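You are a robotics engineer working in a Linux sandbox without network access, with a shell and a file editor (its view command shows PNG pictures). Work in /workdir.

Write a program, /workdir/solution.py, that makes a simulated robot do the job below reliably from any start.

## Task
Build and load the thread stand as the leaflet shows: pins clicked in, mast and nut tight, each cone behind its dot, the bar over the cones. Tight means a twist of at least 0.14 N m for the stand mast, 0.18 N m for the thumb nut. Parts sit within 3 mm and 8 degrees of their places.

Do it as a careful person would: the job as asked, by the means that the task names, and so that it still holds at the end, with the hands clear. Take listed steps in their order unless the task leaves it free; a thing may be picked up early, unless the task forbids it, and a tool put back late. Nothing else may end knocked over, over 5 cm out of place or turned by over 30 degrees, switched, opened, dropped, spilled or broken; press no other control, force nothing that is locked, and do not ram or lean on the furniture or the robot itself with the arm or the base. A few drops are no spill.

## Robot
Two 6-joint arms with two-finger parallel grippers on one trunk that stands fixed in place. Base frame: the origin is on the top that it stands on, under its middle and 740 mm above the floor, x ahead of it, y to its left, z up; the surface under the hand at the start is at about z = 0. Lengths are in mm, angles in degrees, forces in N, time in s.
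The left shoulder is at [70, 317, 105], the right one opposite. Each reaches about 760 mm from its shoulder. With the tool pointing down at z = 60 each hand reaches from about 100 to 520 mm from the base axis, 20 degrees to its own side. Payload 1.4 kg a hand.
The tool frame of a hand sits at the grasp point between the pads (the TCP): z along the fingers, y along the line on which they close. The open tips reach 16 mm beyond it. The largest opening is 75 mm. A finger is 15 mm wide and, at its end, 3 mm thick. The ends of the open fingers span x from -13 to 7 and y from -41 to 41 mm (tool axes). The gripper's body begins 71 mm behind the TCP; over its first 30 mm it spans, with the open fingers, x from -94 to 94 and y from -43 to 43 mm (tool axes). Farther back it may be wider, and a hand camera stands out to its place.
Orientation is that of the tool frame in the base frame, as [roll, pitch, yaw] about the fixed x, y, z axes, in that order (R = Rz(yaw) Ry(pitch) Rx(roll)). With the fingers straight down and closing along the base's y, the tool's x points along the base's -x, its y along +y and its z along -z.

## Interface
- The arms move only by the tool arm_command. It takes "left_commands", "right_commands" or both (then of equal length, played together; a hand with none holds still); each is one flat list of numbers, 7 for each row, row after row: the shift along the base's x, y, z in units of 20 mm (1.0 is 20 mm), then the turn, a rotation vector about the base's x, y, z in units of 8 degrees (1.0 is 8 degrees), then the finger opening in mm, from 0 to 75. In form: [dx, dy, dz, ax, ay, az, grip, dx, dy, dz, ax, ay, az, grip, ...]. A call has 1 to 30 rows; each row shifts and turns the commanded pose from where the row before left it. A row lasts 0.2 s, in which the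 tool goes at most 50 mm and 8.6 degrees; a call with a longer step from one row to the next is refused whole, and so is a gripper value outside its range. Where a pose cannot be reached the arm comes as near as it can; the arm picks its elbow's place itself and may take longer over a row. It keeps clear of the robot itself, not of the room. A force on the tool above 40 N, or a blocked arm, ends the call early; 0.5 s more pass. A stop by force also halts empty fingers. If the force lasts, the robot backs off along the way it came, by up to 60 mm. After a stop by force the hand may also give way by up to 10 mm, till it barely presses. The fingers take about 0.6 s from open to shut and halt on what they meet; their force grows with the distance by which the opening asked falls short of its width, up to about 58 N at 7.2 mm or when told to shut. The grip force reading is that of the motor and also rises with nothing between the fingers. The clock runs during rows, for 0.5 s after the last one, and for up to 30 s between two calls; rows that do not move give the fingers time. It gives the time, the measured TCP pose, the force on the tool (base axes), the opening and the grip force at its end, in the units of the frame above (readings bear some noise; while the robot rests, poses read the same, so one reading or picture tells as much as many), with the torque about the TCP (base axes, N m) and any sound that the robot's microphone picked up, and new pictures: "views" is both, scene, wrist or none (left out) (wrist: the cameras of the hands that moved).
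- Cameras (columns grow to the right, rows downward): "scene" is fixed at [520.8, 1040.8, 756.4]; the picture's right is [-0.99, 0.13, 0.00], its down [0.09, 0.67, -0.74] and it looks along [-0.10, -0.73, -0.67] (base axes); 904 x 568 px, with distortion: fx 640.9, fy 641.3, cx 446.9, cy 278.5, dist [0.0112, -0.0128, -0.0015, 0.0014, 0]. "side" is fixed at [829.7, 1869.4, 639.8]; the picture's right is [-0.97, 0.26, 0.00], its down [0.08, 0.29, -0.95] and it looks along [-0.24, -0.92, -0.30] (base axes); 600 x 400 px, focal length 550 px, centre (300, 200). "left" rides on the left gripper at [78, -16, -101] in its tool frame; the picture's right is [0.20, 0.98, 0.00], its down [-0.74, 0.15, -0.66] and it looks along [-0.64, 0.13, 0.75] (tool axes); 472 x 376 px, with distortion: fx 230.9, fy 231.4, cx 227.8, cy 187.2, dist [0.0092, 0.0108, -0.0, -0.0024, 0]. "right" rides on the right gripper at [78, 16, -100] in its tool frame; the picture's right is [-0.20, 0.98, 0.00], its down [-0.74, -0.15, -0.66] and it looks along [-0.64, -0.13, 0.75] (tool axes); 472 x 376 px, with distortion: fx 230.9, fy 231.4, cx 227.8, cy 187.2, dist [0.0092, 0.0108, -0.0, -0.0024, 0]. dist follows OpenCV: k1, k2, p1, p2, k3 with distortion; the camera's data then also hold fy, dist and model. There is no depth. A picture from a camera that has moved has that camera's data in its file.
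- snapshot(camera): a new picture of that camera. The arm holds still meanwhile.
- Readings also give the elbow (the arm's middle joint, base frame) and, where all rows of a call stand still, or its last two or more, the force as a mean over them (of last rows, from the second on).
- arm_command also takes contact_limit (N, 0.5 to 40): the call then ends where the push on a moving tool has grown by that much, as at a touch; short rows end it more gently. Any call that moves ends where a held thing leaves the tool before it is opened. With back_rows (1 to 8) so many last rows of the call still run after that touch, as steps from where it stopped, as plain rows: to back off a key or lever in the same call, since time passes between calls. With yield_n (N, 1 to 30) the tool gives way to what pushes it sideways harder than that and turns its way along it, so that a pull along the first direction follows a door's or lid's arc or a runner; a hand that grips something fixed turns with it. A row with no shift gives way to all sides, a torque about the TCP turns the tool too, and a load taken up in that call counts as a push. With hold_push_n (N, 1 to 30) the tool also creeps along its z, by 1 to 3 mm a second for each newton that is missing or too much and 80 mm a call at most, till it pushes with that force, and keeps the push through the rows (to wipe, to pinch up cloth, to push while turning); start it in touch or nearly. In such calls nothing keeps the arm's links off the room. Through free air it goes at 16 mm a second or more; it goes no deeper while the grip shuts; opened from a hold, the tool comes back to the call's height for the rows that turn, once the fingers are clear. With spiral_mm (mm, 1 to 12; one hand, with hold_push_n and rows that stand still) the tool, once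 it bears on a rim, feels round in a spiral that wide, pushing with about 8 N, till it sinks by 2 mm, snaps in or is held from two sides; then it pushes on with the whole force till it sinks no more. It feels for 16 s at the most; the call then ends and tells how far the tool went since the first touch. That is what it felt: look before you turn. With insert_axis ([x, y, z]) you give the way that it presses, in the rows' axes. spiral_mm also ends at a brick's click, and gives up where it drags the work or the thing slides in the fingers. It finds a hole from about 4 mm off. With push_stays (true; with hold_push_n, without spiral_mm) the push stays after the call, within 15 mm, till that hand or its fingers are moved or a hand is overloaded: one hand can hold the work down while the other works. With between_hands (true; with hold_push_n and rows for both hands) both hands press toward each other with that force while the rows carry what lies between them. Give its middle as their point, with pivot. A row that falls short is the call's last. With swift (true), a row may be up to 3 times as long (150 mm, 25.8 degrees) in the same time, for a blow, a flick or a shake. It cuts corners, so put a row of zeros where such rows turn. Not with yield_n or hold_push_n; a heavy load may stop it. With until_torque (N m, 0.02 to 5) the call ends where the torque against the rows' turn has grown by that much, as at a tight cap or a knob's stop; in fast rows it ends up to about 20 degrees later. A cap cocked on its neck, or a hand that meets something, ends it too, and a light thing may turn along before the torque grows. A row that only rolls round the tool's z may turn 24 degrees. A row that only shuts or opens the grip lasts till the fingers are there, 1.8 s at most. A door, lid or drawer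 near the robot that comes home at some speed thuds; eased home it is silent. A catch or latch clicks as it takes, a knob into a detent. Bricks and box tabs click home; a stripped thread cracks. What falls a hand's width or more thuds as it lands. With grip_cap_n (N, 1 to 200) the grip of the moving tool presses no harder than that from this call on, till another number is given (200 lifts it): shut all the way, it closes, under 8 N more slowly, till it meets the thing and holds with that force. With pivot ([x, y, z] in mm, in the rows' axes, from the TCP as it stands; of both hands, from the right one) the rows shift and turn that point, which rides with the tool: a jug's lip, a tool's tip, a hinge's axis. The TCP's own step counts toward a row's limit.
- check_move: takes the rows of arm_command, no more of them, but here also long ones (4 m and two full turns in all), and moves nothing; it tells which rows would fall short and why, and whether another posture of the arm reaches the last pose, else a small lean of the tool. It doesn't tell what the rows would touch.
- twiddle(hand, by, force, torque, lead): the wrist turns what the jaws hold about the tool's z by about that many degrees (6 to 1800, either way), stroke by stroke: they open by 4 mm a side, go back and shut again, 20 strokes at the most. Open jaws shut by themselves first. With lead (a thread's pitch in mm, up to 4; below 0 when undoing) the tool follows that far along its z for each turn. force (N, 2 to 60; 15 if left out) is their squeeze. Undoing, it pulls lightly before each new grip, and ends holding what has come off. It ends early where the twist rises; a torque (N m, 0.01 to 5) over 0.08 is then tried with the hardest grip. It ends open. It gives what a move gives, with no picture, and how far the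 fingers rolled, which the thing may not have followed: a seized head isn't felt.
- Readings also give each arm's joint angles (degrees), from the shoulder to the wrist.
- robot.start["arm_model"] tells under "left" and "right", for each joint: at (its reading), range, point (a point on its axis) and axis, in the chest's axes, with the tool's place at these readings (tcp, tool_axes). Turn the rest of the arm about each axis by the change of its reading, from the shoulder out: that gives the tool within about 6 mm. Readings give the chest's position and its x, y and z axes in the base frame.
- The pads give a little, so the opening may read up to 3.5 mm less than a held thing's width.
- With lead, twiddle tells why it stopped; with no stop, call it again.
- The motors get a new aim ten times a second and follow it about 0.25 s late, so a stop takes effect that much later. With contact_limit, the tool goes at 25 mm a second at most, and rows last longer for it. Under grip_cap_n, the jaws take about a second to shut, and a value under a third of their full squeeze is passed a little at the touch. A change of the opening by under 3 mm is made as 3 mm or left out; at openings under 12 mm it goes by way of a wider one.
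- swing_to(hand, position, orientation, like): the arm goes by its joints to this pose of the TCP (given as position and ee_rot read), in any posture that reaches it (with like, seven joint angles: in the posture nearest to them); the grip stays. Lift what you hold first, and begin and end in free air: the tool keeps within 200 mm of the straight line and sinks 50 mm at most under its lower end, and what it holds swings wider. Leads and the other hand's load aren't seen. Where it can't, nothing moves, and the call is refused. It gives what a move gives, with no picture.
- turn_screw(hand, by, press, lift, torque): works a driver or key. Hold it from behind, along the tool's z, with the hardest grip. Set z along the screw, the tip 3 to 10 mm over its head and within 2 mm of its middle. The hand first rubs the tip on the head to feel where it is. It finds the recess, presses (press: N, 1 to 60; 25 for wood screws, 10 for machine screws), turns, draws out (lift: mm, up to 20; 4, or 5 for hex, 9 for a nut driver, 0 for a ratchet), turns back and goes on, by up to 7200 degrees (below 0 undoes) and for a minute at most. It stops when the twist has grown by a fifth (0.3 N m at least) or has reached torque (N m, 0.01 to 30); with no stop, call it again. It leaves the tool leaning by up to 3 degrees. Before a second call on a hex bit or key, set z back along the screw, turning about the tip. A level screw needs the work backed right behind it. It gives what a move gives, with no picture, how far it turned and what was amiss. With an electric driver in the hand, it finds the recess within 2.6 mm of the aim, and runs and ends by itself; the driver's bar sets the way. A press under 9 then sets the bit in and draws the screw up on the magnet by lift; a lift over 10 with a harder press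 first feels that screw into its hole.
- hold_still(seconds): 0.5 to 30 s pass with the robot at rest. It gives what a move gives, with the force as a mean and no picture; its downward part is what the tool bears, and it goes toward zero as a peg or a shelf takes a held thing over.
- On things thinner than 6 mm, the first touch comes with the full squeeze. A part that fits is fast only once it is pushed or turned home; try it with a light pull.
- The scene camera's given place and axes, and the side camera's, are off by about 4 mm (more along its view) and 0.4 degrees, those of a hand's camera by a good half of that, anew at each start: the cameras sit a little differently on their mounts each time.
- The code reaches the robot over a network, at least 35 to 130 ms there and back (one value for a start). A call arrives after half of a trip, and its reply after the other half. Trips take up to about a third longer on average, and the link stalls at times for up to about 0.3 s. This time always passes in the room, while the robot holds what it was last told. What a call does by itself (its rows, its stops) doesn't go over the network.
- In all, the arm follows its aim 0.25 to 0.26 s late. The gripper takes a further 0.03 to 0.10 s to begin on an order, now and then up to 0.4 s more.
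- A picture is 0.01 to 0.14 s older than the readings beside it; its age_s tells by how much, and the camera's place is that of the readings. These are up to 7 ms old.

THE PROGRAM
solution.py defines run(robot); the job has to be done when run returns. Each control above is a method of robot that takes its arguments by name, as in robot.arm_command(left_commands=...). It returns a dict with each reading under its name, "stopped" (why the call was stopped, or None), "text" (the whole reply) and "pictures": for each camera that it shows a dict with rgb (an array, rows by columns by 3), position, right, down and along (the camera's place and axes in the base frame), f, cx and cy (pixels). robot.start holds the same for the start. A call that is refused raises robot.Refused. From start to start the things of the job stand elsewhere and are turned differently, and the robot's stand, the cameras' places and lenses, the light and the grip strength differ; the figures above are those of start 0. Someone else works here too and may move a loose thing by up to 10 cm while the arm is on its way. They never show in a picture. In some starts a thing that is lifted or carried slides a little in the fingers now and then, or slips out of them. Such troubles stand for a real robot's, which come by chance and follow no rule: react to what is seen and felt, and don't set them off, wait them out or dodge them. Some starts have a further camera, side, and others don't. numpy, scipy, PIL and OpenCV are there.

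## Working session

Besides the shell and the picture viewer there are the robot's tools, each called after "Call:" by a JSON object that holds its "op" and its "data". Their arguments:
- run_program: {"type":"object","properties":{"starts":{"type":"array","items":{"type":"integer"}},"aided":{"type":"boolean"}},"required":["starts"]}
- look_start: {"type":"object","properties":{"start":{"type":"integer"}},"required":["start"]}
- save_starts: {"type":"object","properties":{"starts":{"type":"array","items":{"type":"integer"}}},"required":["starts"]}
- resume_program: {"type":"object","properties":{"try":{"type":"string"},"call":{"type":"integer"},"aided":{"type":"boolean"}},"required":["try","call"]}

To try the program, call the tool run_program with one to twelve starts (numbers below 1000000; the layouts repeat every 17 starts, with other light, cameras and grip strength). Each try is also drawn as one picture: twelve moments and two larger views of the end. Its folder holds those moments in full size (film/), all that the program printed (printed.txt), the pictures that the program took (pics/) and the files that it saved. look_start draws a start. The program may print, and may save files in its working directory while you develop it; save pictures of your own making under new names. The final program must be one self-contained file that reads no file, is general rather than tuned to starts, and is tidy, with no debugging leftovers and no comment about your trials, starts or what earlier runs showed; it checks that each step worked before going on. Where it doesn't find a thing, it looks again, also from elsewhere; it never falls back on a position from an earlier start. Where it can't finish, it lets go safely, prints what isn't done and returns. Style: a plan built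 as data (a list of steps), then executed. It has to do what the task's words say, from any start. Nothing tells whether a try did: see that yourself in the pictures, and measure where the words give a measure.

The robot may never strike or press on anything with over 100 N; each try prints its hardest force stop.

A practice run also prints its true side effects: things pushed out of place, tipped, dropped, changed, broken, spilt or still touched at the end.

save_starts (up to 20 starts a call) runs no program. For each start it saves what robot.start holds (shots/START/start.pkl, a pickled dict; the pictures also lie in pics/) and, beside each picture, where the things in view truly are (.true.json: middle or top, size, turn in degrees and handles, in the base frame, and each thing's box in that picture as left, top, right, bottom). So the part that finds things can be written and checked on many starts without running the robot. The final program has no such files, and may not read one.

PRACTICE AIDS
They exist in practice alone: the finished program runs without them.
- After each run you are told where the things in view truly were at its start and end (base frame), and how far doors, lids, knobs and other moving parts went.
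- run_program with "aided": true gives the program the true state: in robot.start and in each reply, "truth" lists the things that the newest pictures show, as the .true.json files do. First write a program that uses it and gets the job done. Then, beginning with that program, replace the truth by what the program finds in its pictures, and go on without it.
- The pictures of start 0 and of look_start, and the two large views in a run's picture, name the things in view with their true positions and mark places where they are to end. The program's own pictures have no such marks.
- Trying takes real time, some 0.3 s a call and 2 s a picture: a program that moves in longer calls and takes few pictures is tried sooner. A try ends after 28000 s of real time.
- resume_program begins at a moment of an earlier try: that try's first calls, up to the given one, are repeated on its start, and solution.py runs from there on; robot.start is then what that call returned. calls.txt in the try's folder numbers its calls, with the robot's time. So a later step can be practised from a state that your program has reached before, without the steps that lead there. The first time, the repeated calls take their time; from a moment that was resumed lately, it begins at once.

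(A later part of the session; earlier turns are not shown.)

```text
truly, at the end (base frame, mm): cone holder middle [274.0, 147.0, 20.0], turned 1.0 degrees; overlock cone middle [452.0, -244.0, 54.0], turned -85.0 degrees; cone holder middle [413.0, 436.0, 20.0], turned -77.0 degrees; overlock cone middle [345.0, -233.0, 54.0], turned -91.0 degrees; cone holder middle [591.0, 161.0, 20.0], turned -176.0 degrees; overlock cone middle [480.0, -376.0, 54.0], turned -92.0 degrees; cone holder middle [334.0, 328.0, 20.0], turned -54.0 degrees; overlock cone middle [347.0, -360.0, 54.0], turned -67.0 degrees; guide bar middle [252.0, -241.0, 5.0], turned 92.0 degrees; pin cushion middle [440.0, 278.0, 17.0], turned 134.0 degrees; spool pin middle [187.0, 140.0, 51.0], turned -100.0 degrees; spool pin middle [179.0, 93.0, 51.0], turned -100.0 degrees; spool pin middle [171.0, 46.0, 51.0], turned -100.0 degrees; spool pin middle [163.0, -2.0, 51.0], turned -100.0 degrees; stand mast middle [153.0, -57.0, 103.0], turned -100.0 degrees; thumb nut middle [304.0, -27.0, 9.0], turned -80.0 degrees
(135, np.float64(0.9481481481481482))
5 8.5 left [  9.43 -27.63  97.72  79.91  69.6  -31.13] [246.59 237.47 244.4 ] dict_values([(336, np.float64(0.9464285714285714)), (95, np.float64(0.8526315789473684))])
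7 11.3 right [ 67.57 -18.01  92.62  77.64 105.08  26.31] [170.89 -80.97 254.76] dict_values([(344, np.float64(0.9302325581395349)), (86, np.float64(0.9534883720930233))])
9 14.4 left [-1.11  2.79 71.43 78.15 97.02  5.95] [381.27 321.2  250.62] dict_values([(0, np.float64(0.0)), (17, np.float64(0.5294117647058824))]) 0.7144543546407874 0.07915618999999996 0.05117539000000004
12 21.5 left [ 52.34   5.83  67.45  70.97  79.14 -22.16] [283.42   8.15 263.47] dict_values([(201, np.float64(0.48258706467661694)), (74, np.float64(0.6081081081081081))]) 0.6361270570187629 0.07695220999999997 0.10426833999999996
14 24.0 right [ 13.99   0.45  77.56  81.15 107.38  37.86] [ 361.67 -242.94  245.71] dict_values([(0, np.float64(0.0)), (78, np.float64(0.8717948717948718))]) 0.5771921713577671 0.0800150799999999 0.05220519999999995
16 26.4 left [ 72.05 -20.57  91.16  82.66 104.85  23.02] [154.11 111.76 249.94] dict_values([(343, np.float64(0.2478134110787172)), (98, np.float64(0.3673469387755102))]) 0.526279893562524 0.07238699999999998 0.06262502999999997
18 29.5 left [  3.23 -27.96  95.44  83.05 105.79  20.71] [236.63 326.22 249.46] dict_values([(25, np.float64(0.52)), (0, np.float64(0.0))]) 0.478119763240696 0.0772674499999999 0.0513408489999998
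20 34.0 right [ 55.7    1.74  76.12  80.61  74.39 -32.24] [217.32 -31.43 245.26] dict_values([(213, np.float64(0.9061032863849765)), (21, np.float64(0.7619047619047619))]) 0.4316348090305571 0.07438310999999986 0.06014882999999971

start 9: the program ran to its end; ended at 33 s after 20 calls; force stops 0; side effects: none; picture: runs/005_start9/film.png
truly, at the start (base frame, mm): cone holder middle [170.0, -14.0, 20.0], turned 32.0 degrees; overlock cone middle [440.0, -399.0, 54.0], turned -106.0 degrees; cone holder middle [503.0, 288.0, 20.0], turned 1.0 degrees; overlock cone middle [346.0, -378.0, 54.0], turned 100.0 degrees; cone holder middle [547.0, 112.0, 20.0], turned 16.0 degrees; overlock cone middle [537.0, -492.0, 54.0], turned -104.0 degrees; cone holder middle [453.0, 207.0, 20.0], turned -122.0 degrees; overlock cone middle [352.0, -527.0, 54.0], turned -128.0 degrees; guide bar middle [259.0, -350.0, 5.0], turned -89.0 degrees; pin cushion middle [378.0, 78.0, 17.0], turned -32.0 degrees; spool pin middle [268.0, 106.0, 51.0], turned -84.0 degrees; spool pin middle [274.0, 58.0, 51.0], turned -84.0 degrees; spool pin middle [279.0, 10.0, 51.0], turned -84.0 degrees; spool pin middle [285.0, -37.0, 51.0], turned -84.0 degrees; stand mast middle [291.0, -93.0, 103.0], turned -84.0 degrees; thumb nut middle [277.0, -159.0, 9.0], turned -115.0 degrees
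truly, at the end (base frame, mm): cone holder middle [170.0, -14.0, 20.0], turned 32.0 degrees; overlock cone middle [440.0, -399.0, 54.0], turned -106.0 degrees; cone holder middle [503.0, 288.0, 20.0], turned 1.0 degrees; overlock cone middle [346.0, -378.0, 54.0], turned 100.0 degrees; cone holder middle [547.0, 112.0, 20.0], turned 16.0 degrees; overlock cone middle [537.0, -492.0, 54.0], turned -104.0 degrees; cone holder middle [453.0, 207.0, 20.0], turned -122.0 degrees; overlock cone middle [352.0, -527.0, 54.0], turned -128.0 degrees; guide bar middle [259.0, -350.0, 5.0], turned -89.0 degrees; pin cushion middle [378.0, 78.0, 17.0], turned -32.0 degrees; spool pin middle [268.0, 106.0, 51.0], turned -84.0 degrees; spool pin middle [274.0, 58.0, 51.0], turned -84.0 degrees; spool pin middle [279.0, 10.0, 51.0], turned -84.0 degrees; spool pin middle [285.0, -37.0, 51.0], turned -84.0 degrees; stand mast middle [291.0, -93.0, 103.0], turned -84.0 degrees; thumb nut middle [277.0, -159.0, 9.0], turned -115.0 degrees
(183, np.float64(0.9890710382513661))
5 9.8 left [48.46 -3.62 77.5  69.51 85.1  -6.55] [268.77  50.7  274.83] dict_values([(341, np.float64(0.9120234604105572)), (126, np.float64(1.0))])
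7 12.9 right [ 67.57 -18.01  92.62  77.64 105.08  26.31] [168.99 -86.19 252.67] dict_values([(279, np.float64(0.8243727598566308)), (59, np.float64(0.9661016949152542))])
9 15.7 left [ 64.19 -28.31  97.67  79.41  94.69   4.57] [154.03 126.45 254.37] dict_values([(323, np.float64(0.804953560371517)), (92, np.float64(0.9565217391304348))]) 0.6983540682258865 0.07834998999999998 0.06153027
11 19.8 right [-27.55  -5.35  80.48  80.65 100.39  18.16] [ 300.97 -439.4   255.48] dict_values([(0, np.float64(0.0)), (21, np.float64(1.0))]) 0.6180014548636724 0.07710085999999983 0.05193966000000039
13 22.7 left [  8.45   8.08  62.95  83.09  76.69 -27.93] [393.25 230.71 270.44] dict_values([(271, np.float64(0.9261992619926199)), (104, np.float64(1.0))]) 0.5550091677791351 0.08220500000000008 0.06611075
15 26.7 left [83.24 23.15 53.11 66.83 89.53 -4.61] [ 118.48 -150.95  245.39] dict_values([(118, np.float64(0.940677966101695)), (47, np.float64(0.8723404255319149))]) 0.4936649982574436 0.08176533000000008 0.0659306199999996
17 28.8 right [ -1.79  -9.98  86.11  80.11 106.7   29.47] [ 322.51 -329.75  249.74] dict_values([(17, np.float64(0.5294117647058824)), (46, np.float64(1.0))]) 0.44810653122629157 0.07421556999999979 0.05568223999999988
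19 32.7 left [ 46.1  -13.88  86.63  83.51 117.73  44.22] [264.94 153.67 264.72] dict_values([(42, np.float64(0.9523809523809523)), (54, np.float64(1.0))]) 0.4070172792842242 0.07880676999999991 0.052687680000000015

start 11: the program crashed; ended at 8 s after 4 calls; force stops 0; side effects: none; picture: runs/005_start11/film.png
truly, at the start (base frame, mm): cone holder middle [139.0, -9.0, 20.0], turned -107.0 degrees; overlock cone middle [459.0, -437.0, 54.0], turned -81.0 degrees; cone holder middle [415.0, 279.0, 20.0], turned -31.0 degrees; overlock cone middle [373.0, -445.0, 54.0], turned -91.0 degrees; cone holder middle [450.0, 74.0, 20.0], turned -97.0 degrees; overlock cone middle [577.0, -529.0, 54.0], turned -122.0 degrees; cone holder middle [171.0, 178.0, 20.0], turned -169.0 degrees; overlock cone middle [365.0, -528.0, 54.0], turned -58.0 degrees; guide bar middle [276.0, -410.0, 5.0], turned -95.0 degrees; pin cushion middle [430.0, 164.0, 17.0], turned -172.0 degrees; spool pin middle [272.0, 93.0, 51.0], turned -80.0 degrees; spool pin middle [280.0, 45.0, 51.0], turned -80.0 degrees; spool pin middle [289.0, -2.0, 51.0], turned -80.0 degrees; spool pin middle [297.0, -49.0, 51.0], turned -80.0 degrees; stand mast middle [307.0, -104.0, 103.0], turned -80.0 degrees; thumb nut middle [311.0, -179.0, 9.0], turned -120.0 degrees
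truly, at the end (base frame, mm): cone holder middle [139.0, -9.0, 20.0], turned -107.0 degrees; overlock cone middle [459.0, -437.0, 54.0], turned -81.0 degrees; cone holder middle [415.0, 279.0, 20.0], turned -31.0 degrees; overlock cone middle [373.0, -445.0, 54.0], turned -91.0 degrees; cone holder middle [450.0, 74.0, 20.0], turned -97.0 degrees; overlock cone middle [577.0, -529.0, 54.0], turned -122.0 degrees; overlock cone middle [365.0, -528.0, 54.0], turned -58.0 degrees; guide bar middle [276.0, -410.0, 5.0], turned -95.0 degrees; pin cushion middle [430.0, 164.0, 17.0], turned -172.0 degrees; spool pin middle [272.0, 93.0, 51.0], turned -80.0 degrees; spool pin middle [280.0, 45.0, 51.0], turned -80.0 degrees; spool pin middle [289.0, -2.0, 51.0], turned -80.0 degrees; spool pin middle [297.0, -49.0, 51.0], turned -80.0 degrees; stand mast middle [307.0, -104.0, 103.0], turned -80.0 degrees; thumb nut middle [311.0, -179.0, 9.0], turned -120.0 degrees; pin block middle [289.0, -6.0, 13.0], turned -80.0 degrees
(134, np.float64(1.0))
Traceback (most recent call last):
  File "solution.py", line 1379, in run
    w.travel(a,q,floor=205);v=w.look(a.side);print(r.n,r.t,a.side,q,a.tool.at(),v.support.values());worth*=1-.8*sight(v.pose(),P)
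    ~~~~~~~~^^^^^^^^^^^^^^^
  File "solution.py", line 1304, in travel
    return self.follow(arm, path, 28 if arm.held else 42)
           ~~~~~~~~~~~^^^^^^^^^^^^^^^^^^^^^^^^^^^^^^^^^^^
  File "solution.py", line 1246, in follow
    reply = self.play(arm, rows_along(arm.side, arm.aim, path, pace), **options)
  File "solution.py", line 1237, in play
    reply = self.call("arm_command", **options,
  File "solution.py", line 990, in call
    reply = getattr(self.robot, control)(**arguments)
  File "solution.py", line 1360, in f
    r=getattr(s.r,name)(**k);s.n+=1;s.t=r.get('t',s.t)
Refused: 75.2 is not a number from 0 to 75

start 12: the program crashed; ended at 7 s after 4 calls; force stops 0; side effects: none; picture: runs/005_start12/film.png
truly, at the start (base frame, mm): cone holder middle [69.0, 91.0, 20.0], turned 38.0 degrees; overlock cone middle [481.0, -337.0, 54.0], turned -123.0 degrees; cone holder middle [356.0, 317.0, 20.0], turned 63.0 degrees; overlock cone middle [327.0, -326.0, 54.0], turned -97.0 degrees; cone holder middle [437.0, 181.0, 20.0], turned 75.0 degrees; overlock cone middle [467.0, -457.0, 54.0], turned -82.0 degrees; cone holder middle [572.0, 247.0, 20.0], turned -132.0 degrees; overlock cone middle [359.0, -431.0, 54.0], turned 77.0 degrees; guide bar middle [163.0, -243.0, 5.0], turned -85.0 degrees; pin cushion middle [209.0, 233.0, 17.0], turned 67.0 degrees; spool pin middle [294.0, 137.0, 51.0], turned -89.0 degrees; spool pin middle [296.0, 89.0, 51.0], turned -89.0 degrees; spool pin middle [297.0, 41.0, 51.0], turned -89.0 degrees; spool pin middle [298.0, -7.0, 51.0], turned -89.0 degrees; stand mast middle [299.0, -63.0, 103.0], turned -89.0 degrees; stand base middle [420.0, -100.0, 21.0], turned -90.0 degrees
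truly, at the end (base frame, mm): cone holder middle [69.0, 91.0, 20.0], turned 38.0 degrees; overlock cone middle [481.0, -337.0, 54.0], turned -123.0 degrees; cone holder middle [356.0, 317.0, 20.0], turned 63.0 degrees; overlock cone middle [327.0, -326.0, 54.0], turned -97.0 degrees; cone holder middle [437.0, 181.0, 20.0], turned 75.0 degrees; overlock cone middle [467.0, -457.0, 54.0], turned -82.0 degrees; cone holder middle [572.0, 247.0, 20.0], turned -132.0 degrees; overlock cone middle [359.0, -431.0, 54.0], turned 77.0 degrees; guide bar middle [163.0, -243.0, 5.0], turned -85.0 degrees; pin cushion middle [209.0, 233.0, 17.0], turned 67.0 degrees; spool pin middle [294.0, 137.0, 51.0], turned -89.0 degrees; spool pin middle [296.0, 89.0, 51.0], turned -89.0 degrees; spool pin middle [297.0, 41.0, 51.0], turned -89.0 degrees; stand mast middle [299.0, -63.0, 103.0], turned -89.0 degrees; stand base middle [420.0, -100.0, 21.0], turned -90.0 degrees; thread stand leaflet middle [658.0, -127.0, 133.0], turned -92.0 degrees
(164, np.float64(0.8841463414634146))
Traceback (most recent call last):
  File "solution.py", line 1379, in run
    w.travel(a,q,floor=205);v=w.look(a.side);print(r.n,r.t,a.side,q,a.tool.at(),v.support.values());worth*=1-.8*sight(v.pose(),P)
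    ~~~~~~~~^^^^^^^^^^^^^^^
  File "solution.py", line 1304, in travel
    return self.follow(arm, path, 28 if arm.held else 42)
           ~~~~~~~~~~~^^^^^^^^^^^^^^^^^^^^^^^^^^^^^^^^^^^
  File "solution.py", line 1246, in follow
    reply = self.play(arm, rows_along(arm.side, arm.aim, path, pace), **options)
  File "solution.py", line 1237, in play
    reply = self.call("arm_command", **options,
  File "solution.py", line 990, in call
    reply = getattr(self.robot, control)(**arguments)
  File "solution.py", line 1360, in f
    r=getattr(s.r,name)(**k);s.n+=1;s.t=r.get('t',s.t)
Refused: 75.1 is not a number from 0 to 75

start 14: the program ran to its end; ended at 39 s after 21 calls; force stops 0; side effects: none; picture: runs/005_start14/film.png
truly, at the start (base frame, mm): cone holder middle [197.0, -9.0, 20.0], turned -150.0 degrees; overlock cone middle [464.0, -462.0, 54.0], turned -102.0 degrees; cone holder middle [125.0, 165.0, 20.0], turned 40.0 degrees; overlock cone middle [368.0, -452.0, 54.0], turned 109.0 degrees; cone holder middle [437.0, 69.0, 20.0], turned 134.0 degrees; overlock cone middle [438.0, -565.0, 54.0], turned -86.0 degrees; cone holder middle [609.0, 137.0, 20.0], turned 179.0 degrees; overlock cone middle [349.0, -549.0, 54.0], turned -107.0 degrees; guide bar middle [205.0, -416.0, 5.0], turned -83.0 degrees; pin cushion middle [303.0, 217.0, 17.0], turned 23.0 degrees; spool pin middle [310.0, 104.0, 51.0], turned -91.0 degrees; spool pin middle [309.0, 56.0, 51.0], turned -91.0 degrees; spool pin middle [309.0, 8.0, 51.0], turned -91.0 degrees; spool pin middle [308.0, -40.0, 51.0], turned -91.0 degrees; stand mast middle [307.0, -96.0, 103.0], turned -91.0 degrees; thumb nut middle [303.0, -249.0, 9.0], turned -70.0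 degrees
truly, at the end (base frame, mm): cone holder middle [197.0, -9.0, 20.0], turned -150.0 degrees; overlock cone middle [464.0, -462.0, 54.0], turned -102.0 degrees; cone holder middle [125.0, 165.0, 20.0], turned 40.0 degrees; overlock cone middle [368.0, -452.0, 54.0], turned 109.0 degrees; cone holder middle [437.0, 69.0, 20.0], turned 134.0 degrees; overlock cone middle [438.0, -565.0, 54.0], turned -86.0 degrees; cone holder middle [609.0, 137.0, 20.0], turned 179.0 degrees; overlock cone middle [349.0, -549.0, 54.0], turned -107.0 degrees; guide bar middle [205.0, -416.0, 5.0], turned -83.0 degrees; pin cushion middle [303.0, 217.0, 17.0], turned 23.0 degrees; spool pin middle [310.0, 104.0, 51.0], turned -91.0 degrees; spool pin middle [309.0, 56.0, 51.0], turned -91.0 degrees; spool pin middle [309.0, 8.0, 51.0], turned -91.0 degrees; spool pin middle [308.0, -40.0, 51.0], turned -91.0 degrees; stand mast middle [307.0, -96.0, 103.0], turned -91.0 degrees; thumb nut middle [303.0, -249.0, 9.0], turned -70.0 degrees
(216, np.float64(0.9907407407407407))
5 10.8 left [46.02  5.94 68.79 78.17 87.25 -5.36] [292.04  57.64 256.18] dict_values([(286, np.float64(0.8776223776223776)), (91, np.float64(1.0))])
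7 14.6 right [ 34.54   2.98  70.4   79.9  101.84  22.18] [ 338.36 -142.61  258.24] dict_values([(267, np.float64(0.9063670411985019)), (125, np.float64(1.0))])
9 17.1 left [ 64.35 -27.52  97.32  77.95  95.27  10.17] [152.66 130.02 252.46] dict_values([(314, np.float64(0.8184713375796179)), (69, np.float64(0.8840579710144928))]) 0.7013584545960692 0.08499104000000024 0.0602031399999996
11 20.3 right [-26.14 -10.82  85.26  74.57  99.96  26.29] [ 300.01 -434.04  253.41] dict_values([(0, np.float64(0.0)), (62, np.float64(0.7258064516129032))]) 0.6110393296524705 0.07482094000000039 0.04988444999999997
14 28.4 right [60.62 -2.6  76.51 71.64 79.59 -6.5 ] [205.59 -11.05 265.42] dict_values([(0, 0.0), (0, 0.0)]) 0.5431804785085073 0.07970980000000027 0.06831431999999982
16 32.7 right [  4.58 -25.99  97.03  79.48 104.45  34.19] [ 261.29 -303.23  246.94] dict_values([(189, np.float64(0.9417989417989417)), (116, np.float64(0.8017241379310345))]) 0.4865748718563683 0.0850929899999997 0.06645769000000001
18 36.0 right [ 72.73 -21.49  93.69  82.34 103.33  36.83] [ 142.17 -115.87  243.91] dict_values([(291, np.float64(0.5223367697594502)), (39, np.float64(0.9230769230769231))]) 0.441179109304976 0.08731736000000012 0.06250343999999997
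20 38.5 left [ 20.92  11.37  65.72  77.21 109.5   37.32] [410.83 193.12 246.7 ] dict_values([(0, 0.0), (0, 0.0)]) 0.3911827341081884 0.07892851000000034 0.027732399999999657

start 15: the program ran to its end; ended at 35 s after 21 calls; force stops 0; side effects: none; picture: runs/005_start15/film.png
truly, at the start (base frame, mm): cone holder middle [150.0, 243.0, 20.0], turned -81.0 degrees; overlock cone middle [447.0, -361.0, 54.0], turned -78.0 degrees; cone holder middle [166.0, -31.0, 20.0], turned 171.0 degrees; overlock cone middle [340.0, -352.0, 54.0], turned -113.0 degrees; cone holder middle [394.0, 182.0, 20.0], turned -151.0 degrees; overlock cone middle [457.0, -474.0, 54.0], turned -89.0 degrees; cone holder middle [507.0, 165.0, 20.0], turned 39.0 degrees; overlock cone middle [345.0, -461.0, 54.0], turned -75.0 degrees; guide bar middle [211.0, -270.0, 5.0], turned -87.0 degrees; pin cushion middle [161.0, 96.0, 17.0], turned 9.0 degrees; spool pin middle [280.0, 154.0, 51.0], turned -82.0 degrees; spool pin middle [286.0, 106.0, 51.0], turned -82.0 degrees; spool pin middle [293.0, 59.0, 51.0], turned -82.0 degrees; spool pin middle [299.0, 11.0, 51.0], turned -82.0 degrees; stand mast middle [307.0, -44.0, 103.0], turned -82.0 degrees; thumb nut middle [267.0, -218.0, 9.0], turned -114.0 degrees
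truly, at the end (base frame, mm): cone holder middle [150.0, 243.0, 20.0], turned -81.0 degrees; overlock cone middle [447.0, -361.0, 54.0], turned -78.0 degrees; cone holder middle [166.0, -31.0, 20.0], turned 171.0 degrees; overlock cone middle [340.0, -352.0, 54.0], turned -113.0 degrees; cone holder middle [394.0, 182.0, 20.0], turned -151.0 degrees; overlock cone middle [457.0, -474.0, 54.0], turned -89.0 degrees; cone holder middle [507.0, 165.0, 20.0], turned 39.0 degrees; overlock cone middle [345.0, -461.0, 54.0], turned -75.0 degrees; guide bar middle [211.0, -270.0, 5.0], turned -87.0 degrees; pin cushion middle [161.0, 96.0, 17.0], turned 9.0 degrees; spool pin middle [280.0, 154.0, 51.0], turned -82.0 degrees; spool pin middle [286.0, 106.0, 51.0], turned -82.0 degrees; spool pin middle [293.0, 59.0, 51.0], turned -82.0 degrees; spool pin middle [299.0, 11.0, 51.0], turned -82.0 degrees; stand mast middle [307.0, -44.0, 103.0], turned -82.0 degrees; thumb nut middle [267.0, -218.0, 9.0], turned -114.0 degrees
(127, np.float64(0.8740157480314961))
5 9.2 left [46.02  5.94 68.79 78.17 87.25 -5.36] [290.14  53.07 265.41] dict_values([(344, np.float64(0.8430232558139535)), (113, np.float64(0.9911504424778761))])
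7 12.2 right [ 67.57 -18.01  92.62  77.64 105.08  26.31] [175.43 -83.   251.73] dict_values([(344, np.float64(0.8953488372093024)), (52, np.float64(1.0))])
9 14.9 left [ 61.84 -25.25  96.52  81.67  94.17   5.54] [154.25 123.77 255.6 ] dict_values([(332, np.float64(0.8463855421686747)), (86, np.float64(0.9418604651162791))]) 0.695599092360137 0.06969972000000002 0.05561485999999993
12 21.3 right [ 64.1   -3.31  80.36  72.66  72.56 -24.26] [167.74  -3.02 254.22] dict_values([(22, np.float64(0.9090909090909091)), (0, np.float64(0.0))]) 0.6317224627554516 0.06609087000000002 0.08106654999999963
14 23.9 left [-11.18   1.06  77.38  81.38  77.38 -31.53] [365.5  346.08 245.1 ] dict_values([(56, np.float64(0.9821428571428571)), (32, np.float64(1.0))]) 0.5618819024780579 0.07217187000000003 0.0495164990000001
16 29.1 right [-10.2  -33.81 102.72  80.63 112.39  34.97] [ 223.68 -368.28  250.32] dict_values([(0, np.float64(0.0)), (50, np.float64(0.86))]) 0.4992942080190529 0.07711585000000021 0.055488749999999865
18 31.1 right [-17.5  -33.95 100.36  83.27  99.09  15.99] [ 209.   -363.38  248.67] dict_values([(13, np.float64(1.0)), (60, np.float64(0.8833333333333333))]) 0.4492643008088023 0.08068963000000018 0.047626429999999775
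20 34.9 left [ 70.39  14.87  56.33  83.94  79.28 -20.45] [162.88 -56.93 267.27] dict_values([(155, np.float64(0.896774193548387)), (59, np.float64(1.0))]) 0.40577252494211785 0.07066065999999971 0.06158804000000018
```

```bash
cd /workdir && ls && wc -l dev/src/*.py dev/*.py && cat dev/src/00_head.py dev/src/10_kin.py dev/src/20_shapes.py
```

```text
dev
pics
runs
shots
solution.py
start0
tmp
    97 dev/src/00_head.py
   126 dev/src/10_kin.py
   170 dev/src/20_shapes.py
   168 dev/src/30_belief.py
   263 dev/src/40_vision.py
    96 dev/src/45_find.py
   169 dev/src/50_world.py
   262 dev/src/60_move.py
    73 dev/base.py
     6 dev/build.py
    14 dev/cam.py
    49 dev/eng0.py
    24 dev/exp1.py
    21 dev/exp2.py
    21 dev/fake.py
    20 dev/kin0.py
    13 dev/log.py
    15 dev/mont.py
    16 dev/ortho.py
    58 dev/platefit.py
    12 dev/plot.py
    86 dev/shapefit.py
  1351 dev/sol.py
    46 dev/vt.py
  3176 total
"""Build and load the thread stand as its leaflet shows.

One Kalman filter holds the places of all things and the errors of the arms and cameras; it is
updated by fitting the outlines of the things to every picture. The plan is a list of steps. Each
step picks a part, carries it on a collision-free path, homes in by sight, fits it and checks it.
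Lengths are in mm, angles in degrees (rotation vectors in radians), forces in N.
"""
import itertools
import re
from dataclasses import dataclass

import cv2
import numpy as np
from scipy.sparse.csgraph import dijkstra
from scipy.spatial.distance import cdist
from scipy.spatial.transform import Rotation

UP = np.array([0.0, 0.0, 1.0])
DEG = np.pi / 180


class Trouble(Exception):
    """A part of a step did not work out."""


# ---------------------------------------------------------------- rigid motions

def rot(vector):
    return cv2.Rodrigues(np.array(vector, float))[0]


def rotvec(R):
    return Rotation.from_matrix(R).as_rotvec()


def norm(v):
    return np.linalg.norm(v, axis=-1)


def unit(v):
    return v / (norm(v)[..., None] + 1e-12)


def pose(p=(0, 0, 0), R=None, yaw=0.0):
    T = np.eye(4)
    T[:3, :3] = rot(UP * yaw * DEG) if R is None else R
    T[:3, 3] = p
    return T


def inv(T):
    return pose(-T[:3, :3].T @ T[:3, 3], T[:3, :3].T)


def carry(T, points):
    return np.asarray(points, float) @ T[:3, :3].T + T[:3, 3]


def shifted(T, by):
    return pose(T[:3, 3] + by, T[:3, :3])


def turned(T, vector, about):
    R = rot(vector)
    return pose(about + R @ (T[:3, 3] - about), R @ T[:3, :3])


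def blend(A, B, t):
    turn = rot(t * rotvec(B[:3, :3] @ A[:3, :3].T))
    return pose(A[:3, 3] + t * (B[:3, 3] - A[:3, 3]), turn @ A[:3, :3])


def angle_between(A, B):
    return norm(rotvec(B[:3, :3] @ A[:3, :3].T)) / DEG


def bearing(v):
    return np.arctan2(v[1], v[0]) / DEG


def towards(heading):
    return np.array([np.cos(heading * DEG), np.sin(heading * DEG), 0.0])


def wrap(angle, period=360):
    return (angle + period / 2) % period - period / 2


def tilt_of(T):
    return np.arccos(np.clip(T[2, 2], -1, 1)) / DEG


def tool_pose(p, heading, pitch):
    """The fingers close along a level line and lean from straight down towards the heading."""
    return pose(p, rot(UP * heading * DEG) @ rot((0, -pitch * DEG, 0)) @ np.diag([-1.0, 1, -1]))


# ---------------------------------------------------------------- the robot's build

SIGN = {"left": 1.0, "right": -1.0}
JOINT_LOW = np.array([-148.0, -88, 14, -88, 2, -118])
JOINT_HIGH = np.array([173.0, 118, 175, 88, 178, 118])
UPPER_ARM, FOREARM, FOREARM_DROP, WRIST, HAND, HAND_OFFSET = 264.0, 245.0, 60.0, 74.0, 166.3, 44.0
OPEN = 75.0


def arm_base(side):
    return np.array([60.0, 300 * SIGN[side], 105.0])


def forward(side, q):
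    """Tool poses, and a point on and the direction of each joint's axis, for rows of angles."""
    s = SIGN[side]
    q = np.atleast_2d(q)[:, :, None] * DEG
    out = np.cos(q[:, 0]) * [1, 0, 0] - s * np.sin(q[:, 0]) * [0, 1, 0]
    across = np.cross(UP, out)

    def leaning(angle):
        return np.sin(angle) * out + np.cos(angle) * UP

    base = np.broadcast_to(arm_base(side), out.shape)
    shoulder = base + 20 * out
    elbow = shoulder + UPPER_ARM * leaning(q[:, 1])
    bend = q[:, 1] + q[:, 2]
    wrist = elbow + FOREARM * leaning(bend) - FOREARM_DROP * leaning(bend + np.pi / 2)
    link, side_axis = leaning(bend + q[:, 3]), leaning(bend + q[:, 3] + np.pi / 2)
    knuckle = wrist + WRIST * link
    z = np.sin(q[:, 4]) * link - s * np.cos(q[:, 4]) * across
    x = np.cos(q[:, 5]) * side_axis - s * np.sin(q[:, 5]) * np.cross(z, side_axis)
    T = np.zeros((len(q), 4, 4))
    T[:, :3] = np.stack([x, np.cross(z, x), z, knuckle + HAND * z + HAND_OFFSET * x], -1)
    T[:, 3, 3] = 1
    points = np.stack([base, shoulder, elbow, wrist, knuckle, knuckle], 1)
    axes = np.stack([-s * UP + 0 * out, across, across, across, -s * side_axis, -s * z], 1)
    return T, points, axes


def inverse(side, T):
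    """Joint angles for tool poses, elbow up; NaN where the arm is too short."""
    s = SIGN[side]
    T = np.reshape(T, (-1, 4, 4))
    x, z = T[:, :3, 0], T[:, :3, 2]
    knuckle = T[:, :3, 3] - HAND_OFFSET * x - HAND * z - arm_base(side)
    out = unit(knuckle * [1, 1, 0])
    across = np.cross(UP, out)
    sideways = (z * across).sum(1)
    link = unit(z - sideways[:, None] * across)
    wrist = knuckle - WRIST * link
    r, h = (wrist * out).sum(1) - 20, wrist[:, 2]
    lower = np.hypot(FOREARM, FOREARM_DROP)
    c = (r * r + h * h - UPPER_ARM ** 2 - lower ** 2) / (2 * UPPER_ARM * lower)
    bend = np.arccos(np.where(np.abs(c) <= 1, c, np.nan))
    q2 = np.arctan2(r, h) - np.arctan2(lower * np.sin(bend), UPPER_ARM + lower * c)
    q3 = bend + np.arctan2(FOREARM_DROP, FOREARM)
    q4 = wrap(np.arctan2((link * out).sum(1), link[:, 2]) - q2 - q3, 2 * np.pi)
    side_axis = np.cross(across, link)
    q6 = -s * np.arctan2((x * np.cross(z, side_axis)).sum(1), (x * side_axis).sum(1))
    q1 = -s * np.arctan2(out[:, 1], out[:, 0])
    return np.stack([q1, q2, q3, q4, np.arccos(np.clip(-s * sideways, -1, 1)), q6], 1) / DEG


def joint_margin(q):
    return np.nan_to_num(np.minimum(q - JOINT_LOW, JOINT_HIGH - q).min(-1), nan=-99.0)


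def ball_chain(a, b, radius, count):
    return [(*p, radius) for p in np.linspace(a, b, count)]


def hand_balls(side, gap):
    """Balls (x, y, z, radius) that fill the hand, in its tool frame."""
    balls = []
    for z, far, thick in ((15, -8, 4), (9, -13, 4), (2, -19, 5), (-6, -26, 6.5), (-15, -34, 9),
                          (-27, -45, 14), (-41, -58, 20), (-58, -80, 25)):
        r = thick / 2
        for y in (-gap / 2 - r, gap / 2 + r):
            balls += ball_chain((5 - r, y, z), (far + r, y, z), r, 2 + int((5 - far) / (thick + 7)))
    for y in (-34, -11, 11, 34):
        balls += ball_chain((-10, y, -84), (-78, y, -84), 16, 4)
    balls += ball_chain((-44, 0, -112), (-44, 0, -170), 34, 3)
    balls += ball_chain((0, 4, -140), (66, 14, -116), 10, 5) + [(86, 17, -109, 20)]
    return np.array(balls) * [1, -SIGN[side], 1, 1]


def link_balls(points, axes, side):
    """Balls that fill wrist, forearm, elbow and upper arm, for rows of postures."""
    _, shoulder, elbow, wrist, knuckle, _ = np.moveaxis(points, 1, 0)
    balls = [(knuckle - 52 * -SIGN[side] * axes[:, 4], 40), (knuckle, 36), (wrist, 42)]
    crest = elbow + FOREARM_DROP * unit(np.cross(wrist - elbow, axes[:, 2]))
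    balls += [(wrist + t * (crest - wrist), 36) for t in (0.2, 0.4, 0.6, 0.8)]
    balls += [(crest, 48), (elbow, 56)]
    balls += [(elbow + t * (shoulder - elbow), 42) for t in (0.2, 0.4, 0.6, 0.8, 1)]
    return np.stack([np.c_[c, np.full(len(c), r)] for c, r in balls], 1)


def foot_balls(side):
    x, y, _ = arm_base(side)
    return np.array(ball_chain((x, y, 15), (x, y, 60), 44, 2))


POLE_BALLS = np.array(ball_chain((0, 0, 15), (0, 0, 60), 52, 2)
                      + ball_chain((0, 0, 100), (-165, 0, 620), 32, 13))

# Edges of a finger that the hand's camera sees against the background, from end to end, with the
# finger to their right; y counts outward from its pad.
FINGER_EDGES = (((-16.0, 0.2, 5), (-45.9, 2.1, -28)), ((5.0, 7.0, -7), (5.1, 3.5, 13)),
                ((5.2, 22.1, -46), (5.2, 10.0, -17)))


def hand_outlines(side, gap):
    """Corner points of the convex pieces of the hand that block its own camera's view."""
    pieces = [[(x, y, z) for x, z in ((-45, -72), (-8, -72), (0, -112)) for y in (-47, 47)],
              [(4, y - gap / 2, z) for y in (-25, 36) for z in (-60, -68)]
              + [(-45, y - gap / 2, -68) for y in (-25, 36)]]
    for finger in (-1, 1):
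        tip = [(5, 0, 18), (5, 3, 18), (-5, 0, 18), (-5, 3, 18)]
        waist = [(5, 0, -11), (5, 7.5, -11), (-30, 1, -11), (-30, 7.5, -11)]
        root = [(5, 3, -65), (5, 25, -52), (5, 25, -65), (-75, 4, -60), (-58, 25, -60)]
        for piece in (tip + waist, waist + root):
            pieces.append([(x, finger * (gap / 2 + y), z) for x, y, z in piece])
    return [np.array(piece, float) * [1, -SIGN[side], 1] for piece in pieces]


# ---------------------------------------------------------------- the shapes of the things

# Weights of red, green and blue by which a thing of that tone stands out from what lies round it.
CONTRAST = {None: (0, 0, 0), "white": (0.35, 0.15, 0.5), "dark": (-0.6, -0.4, 0),
            "mint": (-1, 0.5, 0.5), "red": (0.8, -0.8, 0), "green": (-0.5, 1, -0.5),
            "blue": (-0.7, 0, 0.7), "yellow": (0.3, 0.4, -0.7), "pink": (0.5, -1, 0.5)}
THREAD_COLOURS = ("yellow", "green", "red", "blue")


class Shape:
    """Upright round bodies (x, y, [(radius, z), ...], tone), rims on level faces
    (x, y, z, radius, tone inside) and slabs (half x, half y, low z, high z, tone)."""

    def __init__(self, bodies=(), rims=(), slabs=()):
        self.bodies, self.rims, self.slabs = bodies, rims, slabs
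        self.drums = np.array([(x, y, z0, z1, r0, r1) for x, y, profile, _ in bodies
                               for (r0, z0), (r1, z1) in zip(profile, profile[1:]) if z1 > z0],
                              float).reshape(-1, 6)
        self.height = max([*self.drums[:, 3], *(slab[3] for slab in slabs)])
        self.radius = max([*(norm(self.drums[:, :2]) + self.drums[:, 4:].max(1)),
                           *(np.hypot(*slab[:2]) for slab in slabs)])

    def outline(self, eye, step):
        """Rows of (point, tangent, outward direction, contrast, is-contour) as seen from eye."""
        rows = []

        def add(points, tangent, outward, tone, contour):
            rows.append(np.hstack([np.broadcast_to(a, (len(points), np.shape(a)[-1])) for a in
                                   (points, tangent, outward, CONTRAST[tone], [contour])]))

        def circle(x, y, z, r):
            count = max(12, int(2 * np.pi * r / step))
            a = np.arange(count) * 2 * np.pi / count
            radial = np.c_[np.cos(a), np.sin(a), 0 * a]
            return (x, y, z) + r * radial, np.cross(UP, radial), radial

        def line(a, b):
            count = max(1, int(norm(b - a) / step))
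            return a + (np.arange(count)[:, None] + 0.5) / count * (b - a), unit(b - a)

        for x, y, profile, tone in self.bodies:
            corners = np.array([(0, profile[0][1]), *profile, (0, profile[-1][1])], float)
            faces = unit(np.diff(corners, axis=0)[:, ::-1] * [1, -1])
            for (r, z), below, above in zip(profile, faces, faces[1:]):
                if below[0] * above[1] - below[1] * above[0] <= 0:
                    continue
                points, tangent, radial = circle(x, y, z, r)
                front = [((eye - points) * (f[0] * radial + f[1] * UP)).sum(1) > 0
                         for f in (below, above)]
                middle = unit(below + above)
                k = front[0] != front[1]
                add(points[k], tangent[k], middle[0] * radial[k] + middle[1] * UP, tone, 1)
                if tone is None and below @ above < 0.5:
                    k = front[0] & front[1]
                    add(points[k], tangent[k], radial[k], None, 0)
            for (r0, z0), (r1, z1) in zip(profile, profile[1:]):
                away = eye - (x, y, 0)
                ratio = (r0 + (r1 - r0) * (eye[2] - z0) / max(z1 - z0, 1e-6)) / norm(away[:2])
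                if z1 - z0 < 1 or abs(ratio) >= 1:
                    continue
                for sense in (-1, 1):
                    radial = towards(bearing(away) + sense * np.arccos(ratio) / DEG)
                    add(*line((x, y, z0) + r0 * radial, (x, y, z1) + r1 * radial), radial, tone, 1)
        for x, y, z, r, tone in self.rims:
            if eye[2] > z:
                add(*circle(x, y, z, r), tone, 0)
        for hx, hy, low, high, tone in self.slabs:
            for out, reach, half in (((1, 0, 0), hx, hy), ((-1, 0, 0), hx, hy),
                                     ((0, 1, 0), hy, hx), ((0, -1, 0), hy, hx)):
                out = np.array(out, float)
                z = low if eye @ out > reach else high
                middle, along = reach * out + z * UP, (half - 3) * np.cross(UP, out)
                add(*line(middle - along, middle + along), out + (UP if z == high else -UP), tone, 1)
        return np.vstack(rows)

    def blocks(self, start, end):
        """Which of the straight lines from start to end run through the shape."""
        way = end - start
        way = np.where(np.abs(way) < 1e-9, 1e-9, way)
        hit = np.zeros(len(start), bool)
        for hx, hy, low, high, _ in self.slabs:
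            a = ([0.3 - hx, 0.3 - hy, low + 0.3] - start) / way
            b = ([hx - 0.3, hy - 0.3, high - 0.3] - start) / way
            hit |= np.minimum(a, b).max(1).clip(0) < np.maximum(a, b).min(1).clip(None, 1)
        x, y, z0, z1, r0, r1 = self.drums.T[:, :, None]
        a, b = (z0 + 0.05 - start[:, 2]) / way[:, 2], (z1 - 0.05 - start[:, 2]) / way[:, 2]
        first, last = np.minimum(a, b).clip(0), np.maximum(a, b).clip(None, 1)
        slope = (r1 - r0) / (z1 - z0)
        px, py = start[:, 0] - x, start[:, 1] - y
        r, dr = r0 - 0.3 + slope * (start[:, 2] - z0), slope * way[:, 2]
        square = way[:, 0] ** 2 + way[:, 1] ** 2 - dr ** 2
        linear = px * way[:, 0] + py * way[:, 1] - r * dr
        nearest = np.clip(-linear / np.maximum(square, 1e-9), first, last)
        inside = np.min([(square * t + 2 * linear) * t for t in (first, nearest, last)], 0)
        return hit | ((first < last) & (inside + px ** 2 + py ** 2 - r ** 2 < 0)).any(0)

    def distance(self, points):
        """How far points lie from the shape; below zero inside it."""
        gaps = [np.stack([np.abs(points[:, 0]) - hx, np.abs(points[:, 1]) - hy,
                          np.maximum(low - points[:, 2], points[:, 2] - high)])
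                for hx, hy, low, high, _ in self.slabs]
        for x, y, z0, z1, r0, r1 in self.drums:
            r = r0 + (r1 - r0) * np.clip((points[:, 2] - z0) / (z1 - z0), 0, 1)
            gaps.append(np.stack([np.hypot(points[:, 0] - x, points[:, 1] - y) - r,
                                  np.maximum(z0 - points[:, 2], points[:, 2] - z1)]))
        return np.min([np.sqrt((g.clip(0) ** 2).sum(0)) + g.max(0).clip(None, 0) for g in gaps], 0)

    def balls(self):
        """Balls (x, y, z, radius) along the shape's surface."""
        balls = []
        for x, y, z0, z1, r0, r1 in self.drums:
            size = min(r0, r1, 8, (z1 - z0) / 2)
            for t in np.linspace(0, 1, 1 + int((z1 - z0) / 12)):
                ring = r0 + t * (r1 - r0) - size
                centre = (x, y, z0 + size + t * (z1 - z0 - 2 * size))
                balls += [(*centre + ring * towards(a), size)
                          for a in range(0, 360, 45 if ring > 5 else 120 if ring > 1 else 360)]
        for hx, hy, low, high, _ in self.slabs:
            r = (high - low) / 2
            for x in (r - hx, hx - r):
                balls += ball_chain((x, r - hy, low + r), (x, hy - r, low + r), r, int(hy / 7))
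        return np.array(balls)


def rod(radius, low, high, tone=None, at=(0, 0)):
    return (*at, [(radius, low), (radius, high)], tone)


# The plate's x runs from the dots to the sockets, its y along their row.
ROW_X, DOT_X, RING_X, PLATE_TOP, BOSS_TOP, STUD_TOP = 18.0, -43.8, -36.5, 15.8, 29.7, 42.0
STATIONS = (135.1, 58.0, -58.0, -135.1)
RACK_MAST, RACK_PINS, RACK_FLOOR, RACK_TOP = -100.3, (-44.2, 3.8, 51.8, 99.8), 10.0, 25.8
PIN_LENGTH, MAST_SHOULDER, MAST_LENGTH = 82.0, 165.0, 185.0


def plate_shape(dots=(None,) * 4):
    return Shape(
        [rod(13, PLATE_TOP, BOSS_TOP - 0.2, at=(ROW_X, y)) for y in STATIONS]
        + [rod(11.5, PLATE_TOP, BOSS_TOP, at=(ROW_X, 0)), rod(3, BOSS_TOP, STUD_TOP, at=(ROW_X, 0)),
           rod(22.3, PLATE_TOP, 23, at=(RING_X, 0))],
        [(ROW_X, y, BOSS_TOP - 0.2, 6.2, "dark") for y in STATIONS]
        + [(DOT_X, y, PLATE_TOP, 8.8, tone) for y, tone in zip(STATIONS, dots)],
        [(62, 174.6, 3.6, PLATE_TOP - 1.4, "mint")])


def cone_shape(colour):
    return Shape([(0, 0, [(27.8, 6), (20.4, 100)], colour), rod(13.5, 100, 108, "white")],
                 [(0, 0, 108, 10.3, "dark")])


SHAPES = {
    "plate": plate_shape(),
    "rack": Shape([rod(12.4, RACK_FLOOR, RACK_TOP, at=(0, y)) for y in (RACK_MAST, *RACK_PINS)],
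                  [(0, y, RACK_TOP, 7.6, "dark") for y in RACK_PINS]
                  + [(0, RACK_MAST, RACK_TOP, 9.8, "dark")], [(24.3, 124.7, 0, 9.5, None)]),
    "easel": Shape(slabs=[(60, 208, 0, 115, None)]),
    "leaflet": Shape(slabs=[(150, 208, -3, 0, "white")]),
    "mast": Shape([rod(8, 0, MAST_SHOULDER), rod(12, 120.8, 146.8, "dark"),
                   rod(2.7, MAST_SHOULDER, MAST_LENGTH)]),
    "pin": Shape([(0, 0, [(6, 0), (6, 76), (3.5, PIN_LENGTH)], None)]),
    "holder": Shape([(0, 0, [(27.9, 0), (27.9, 4), (17.5, 4), (14.8, 35.8), (12.2, 40)], "white")],
                    [(0, 0, 40, 6.1, "dark")]),
    "bar": Shape(rims=[(0, 0, 10, 3.5, "dark")] + [(0, y, 10, 4.7, "dark") for y in STATIONS],
                 slabs=[(11, 150, 0, 10, "white")]),
    "nut": Shape([rod(14.5, 3, 18, "dark")], [(0, 0, 18, 3.5, "dark")]),
    "cushion": Shape([rod(19, 0, 21, "white"),
                      (0, 0, [(18.6, 21), (17.2, 24), (14, 28), (8.6, 31.5), (2, 33)], "pink")]),
}
```

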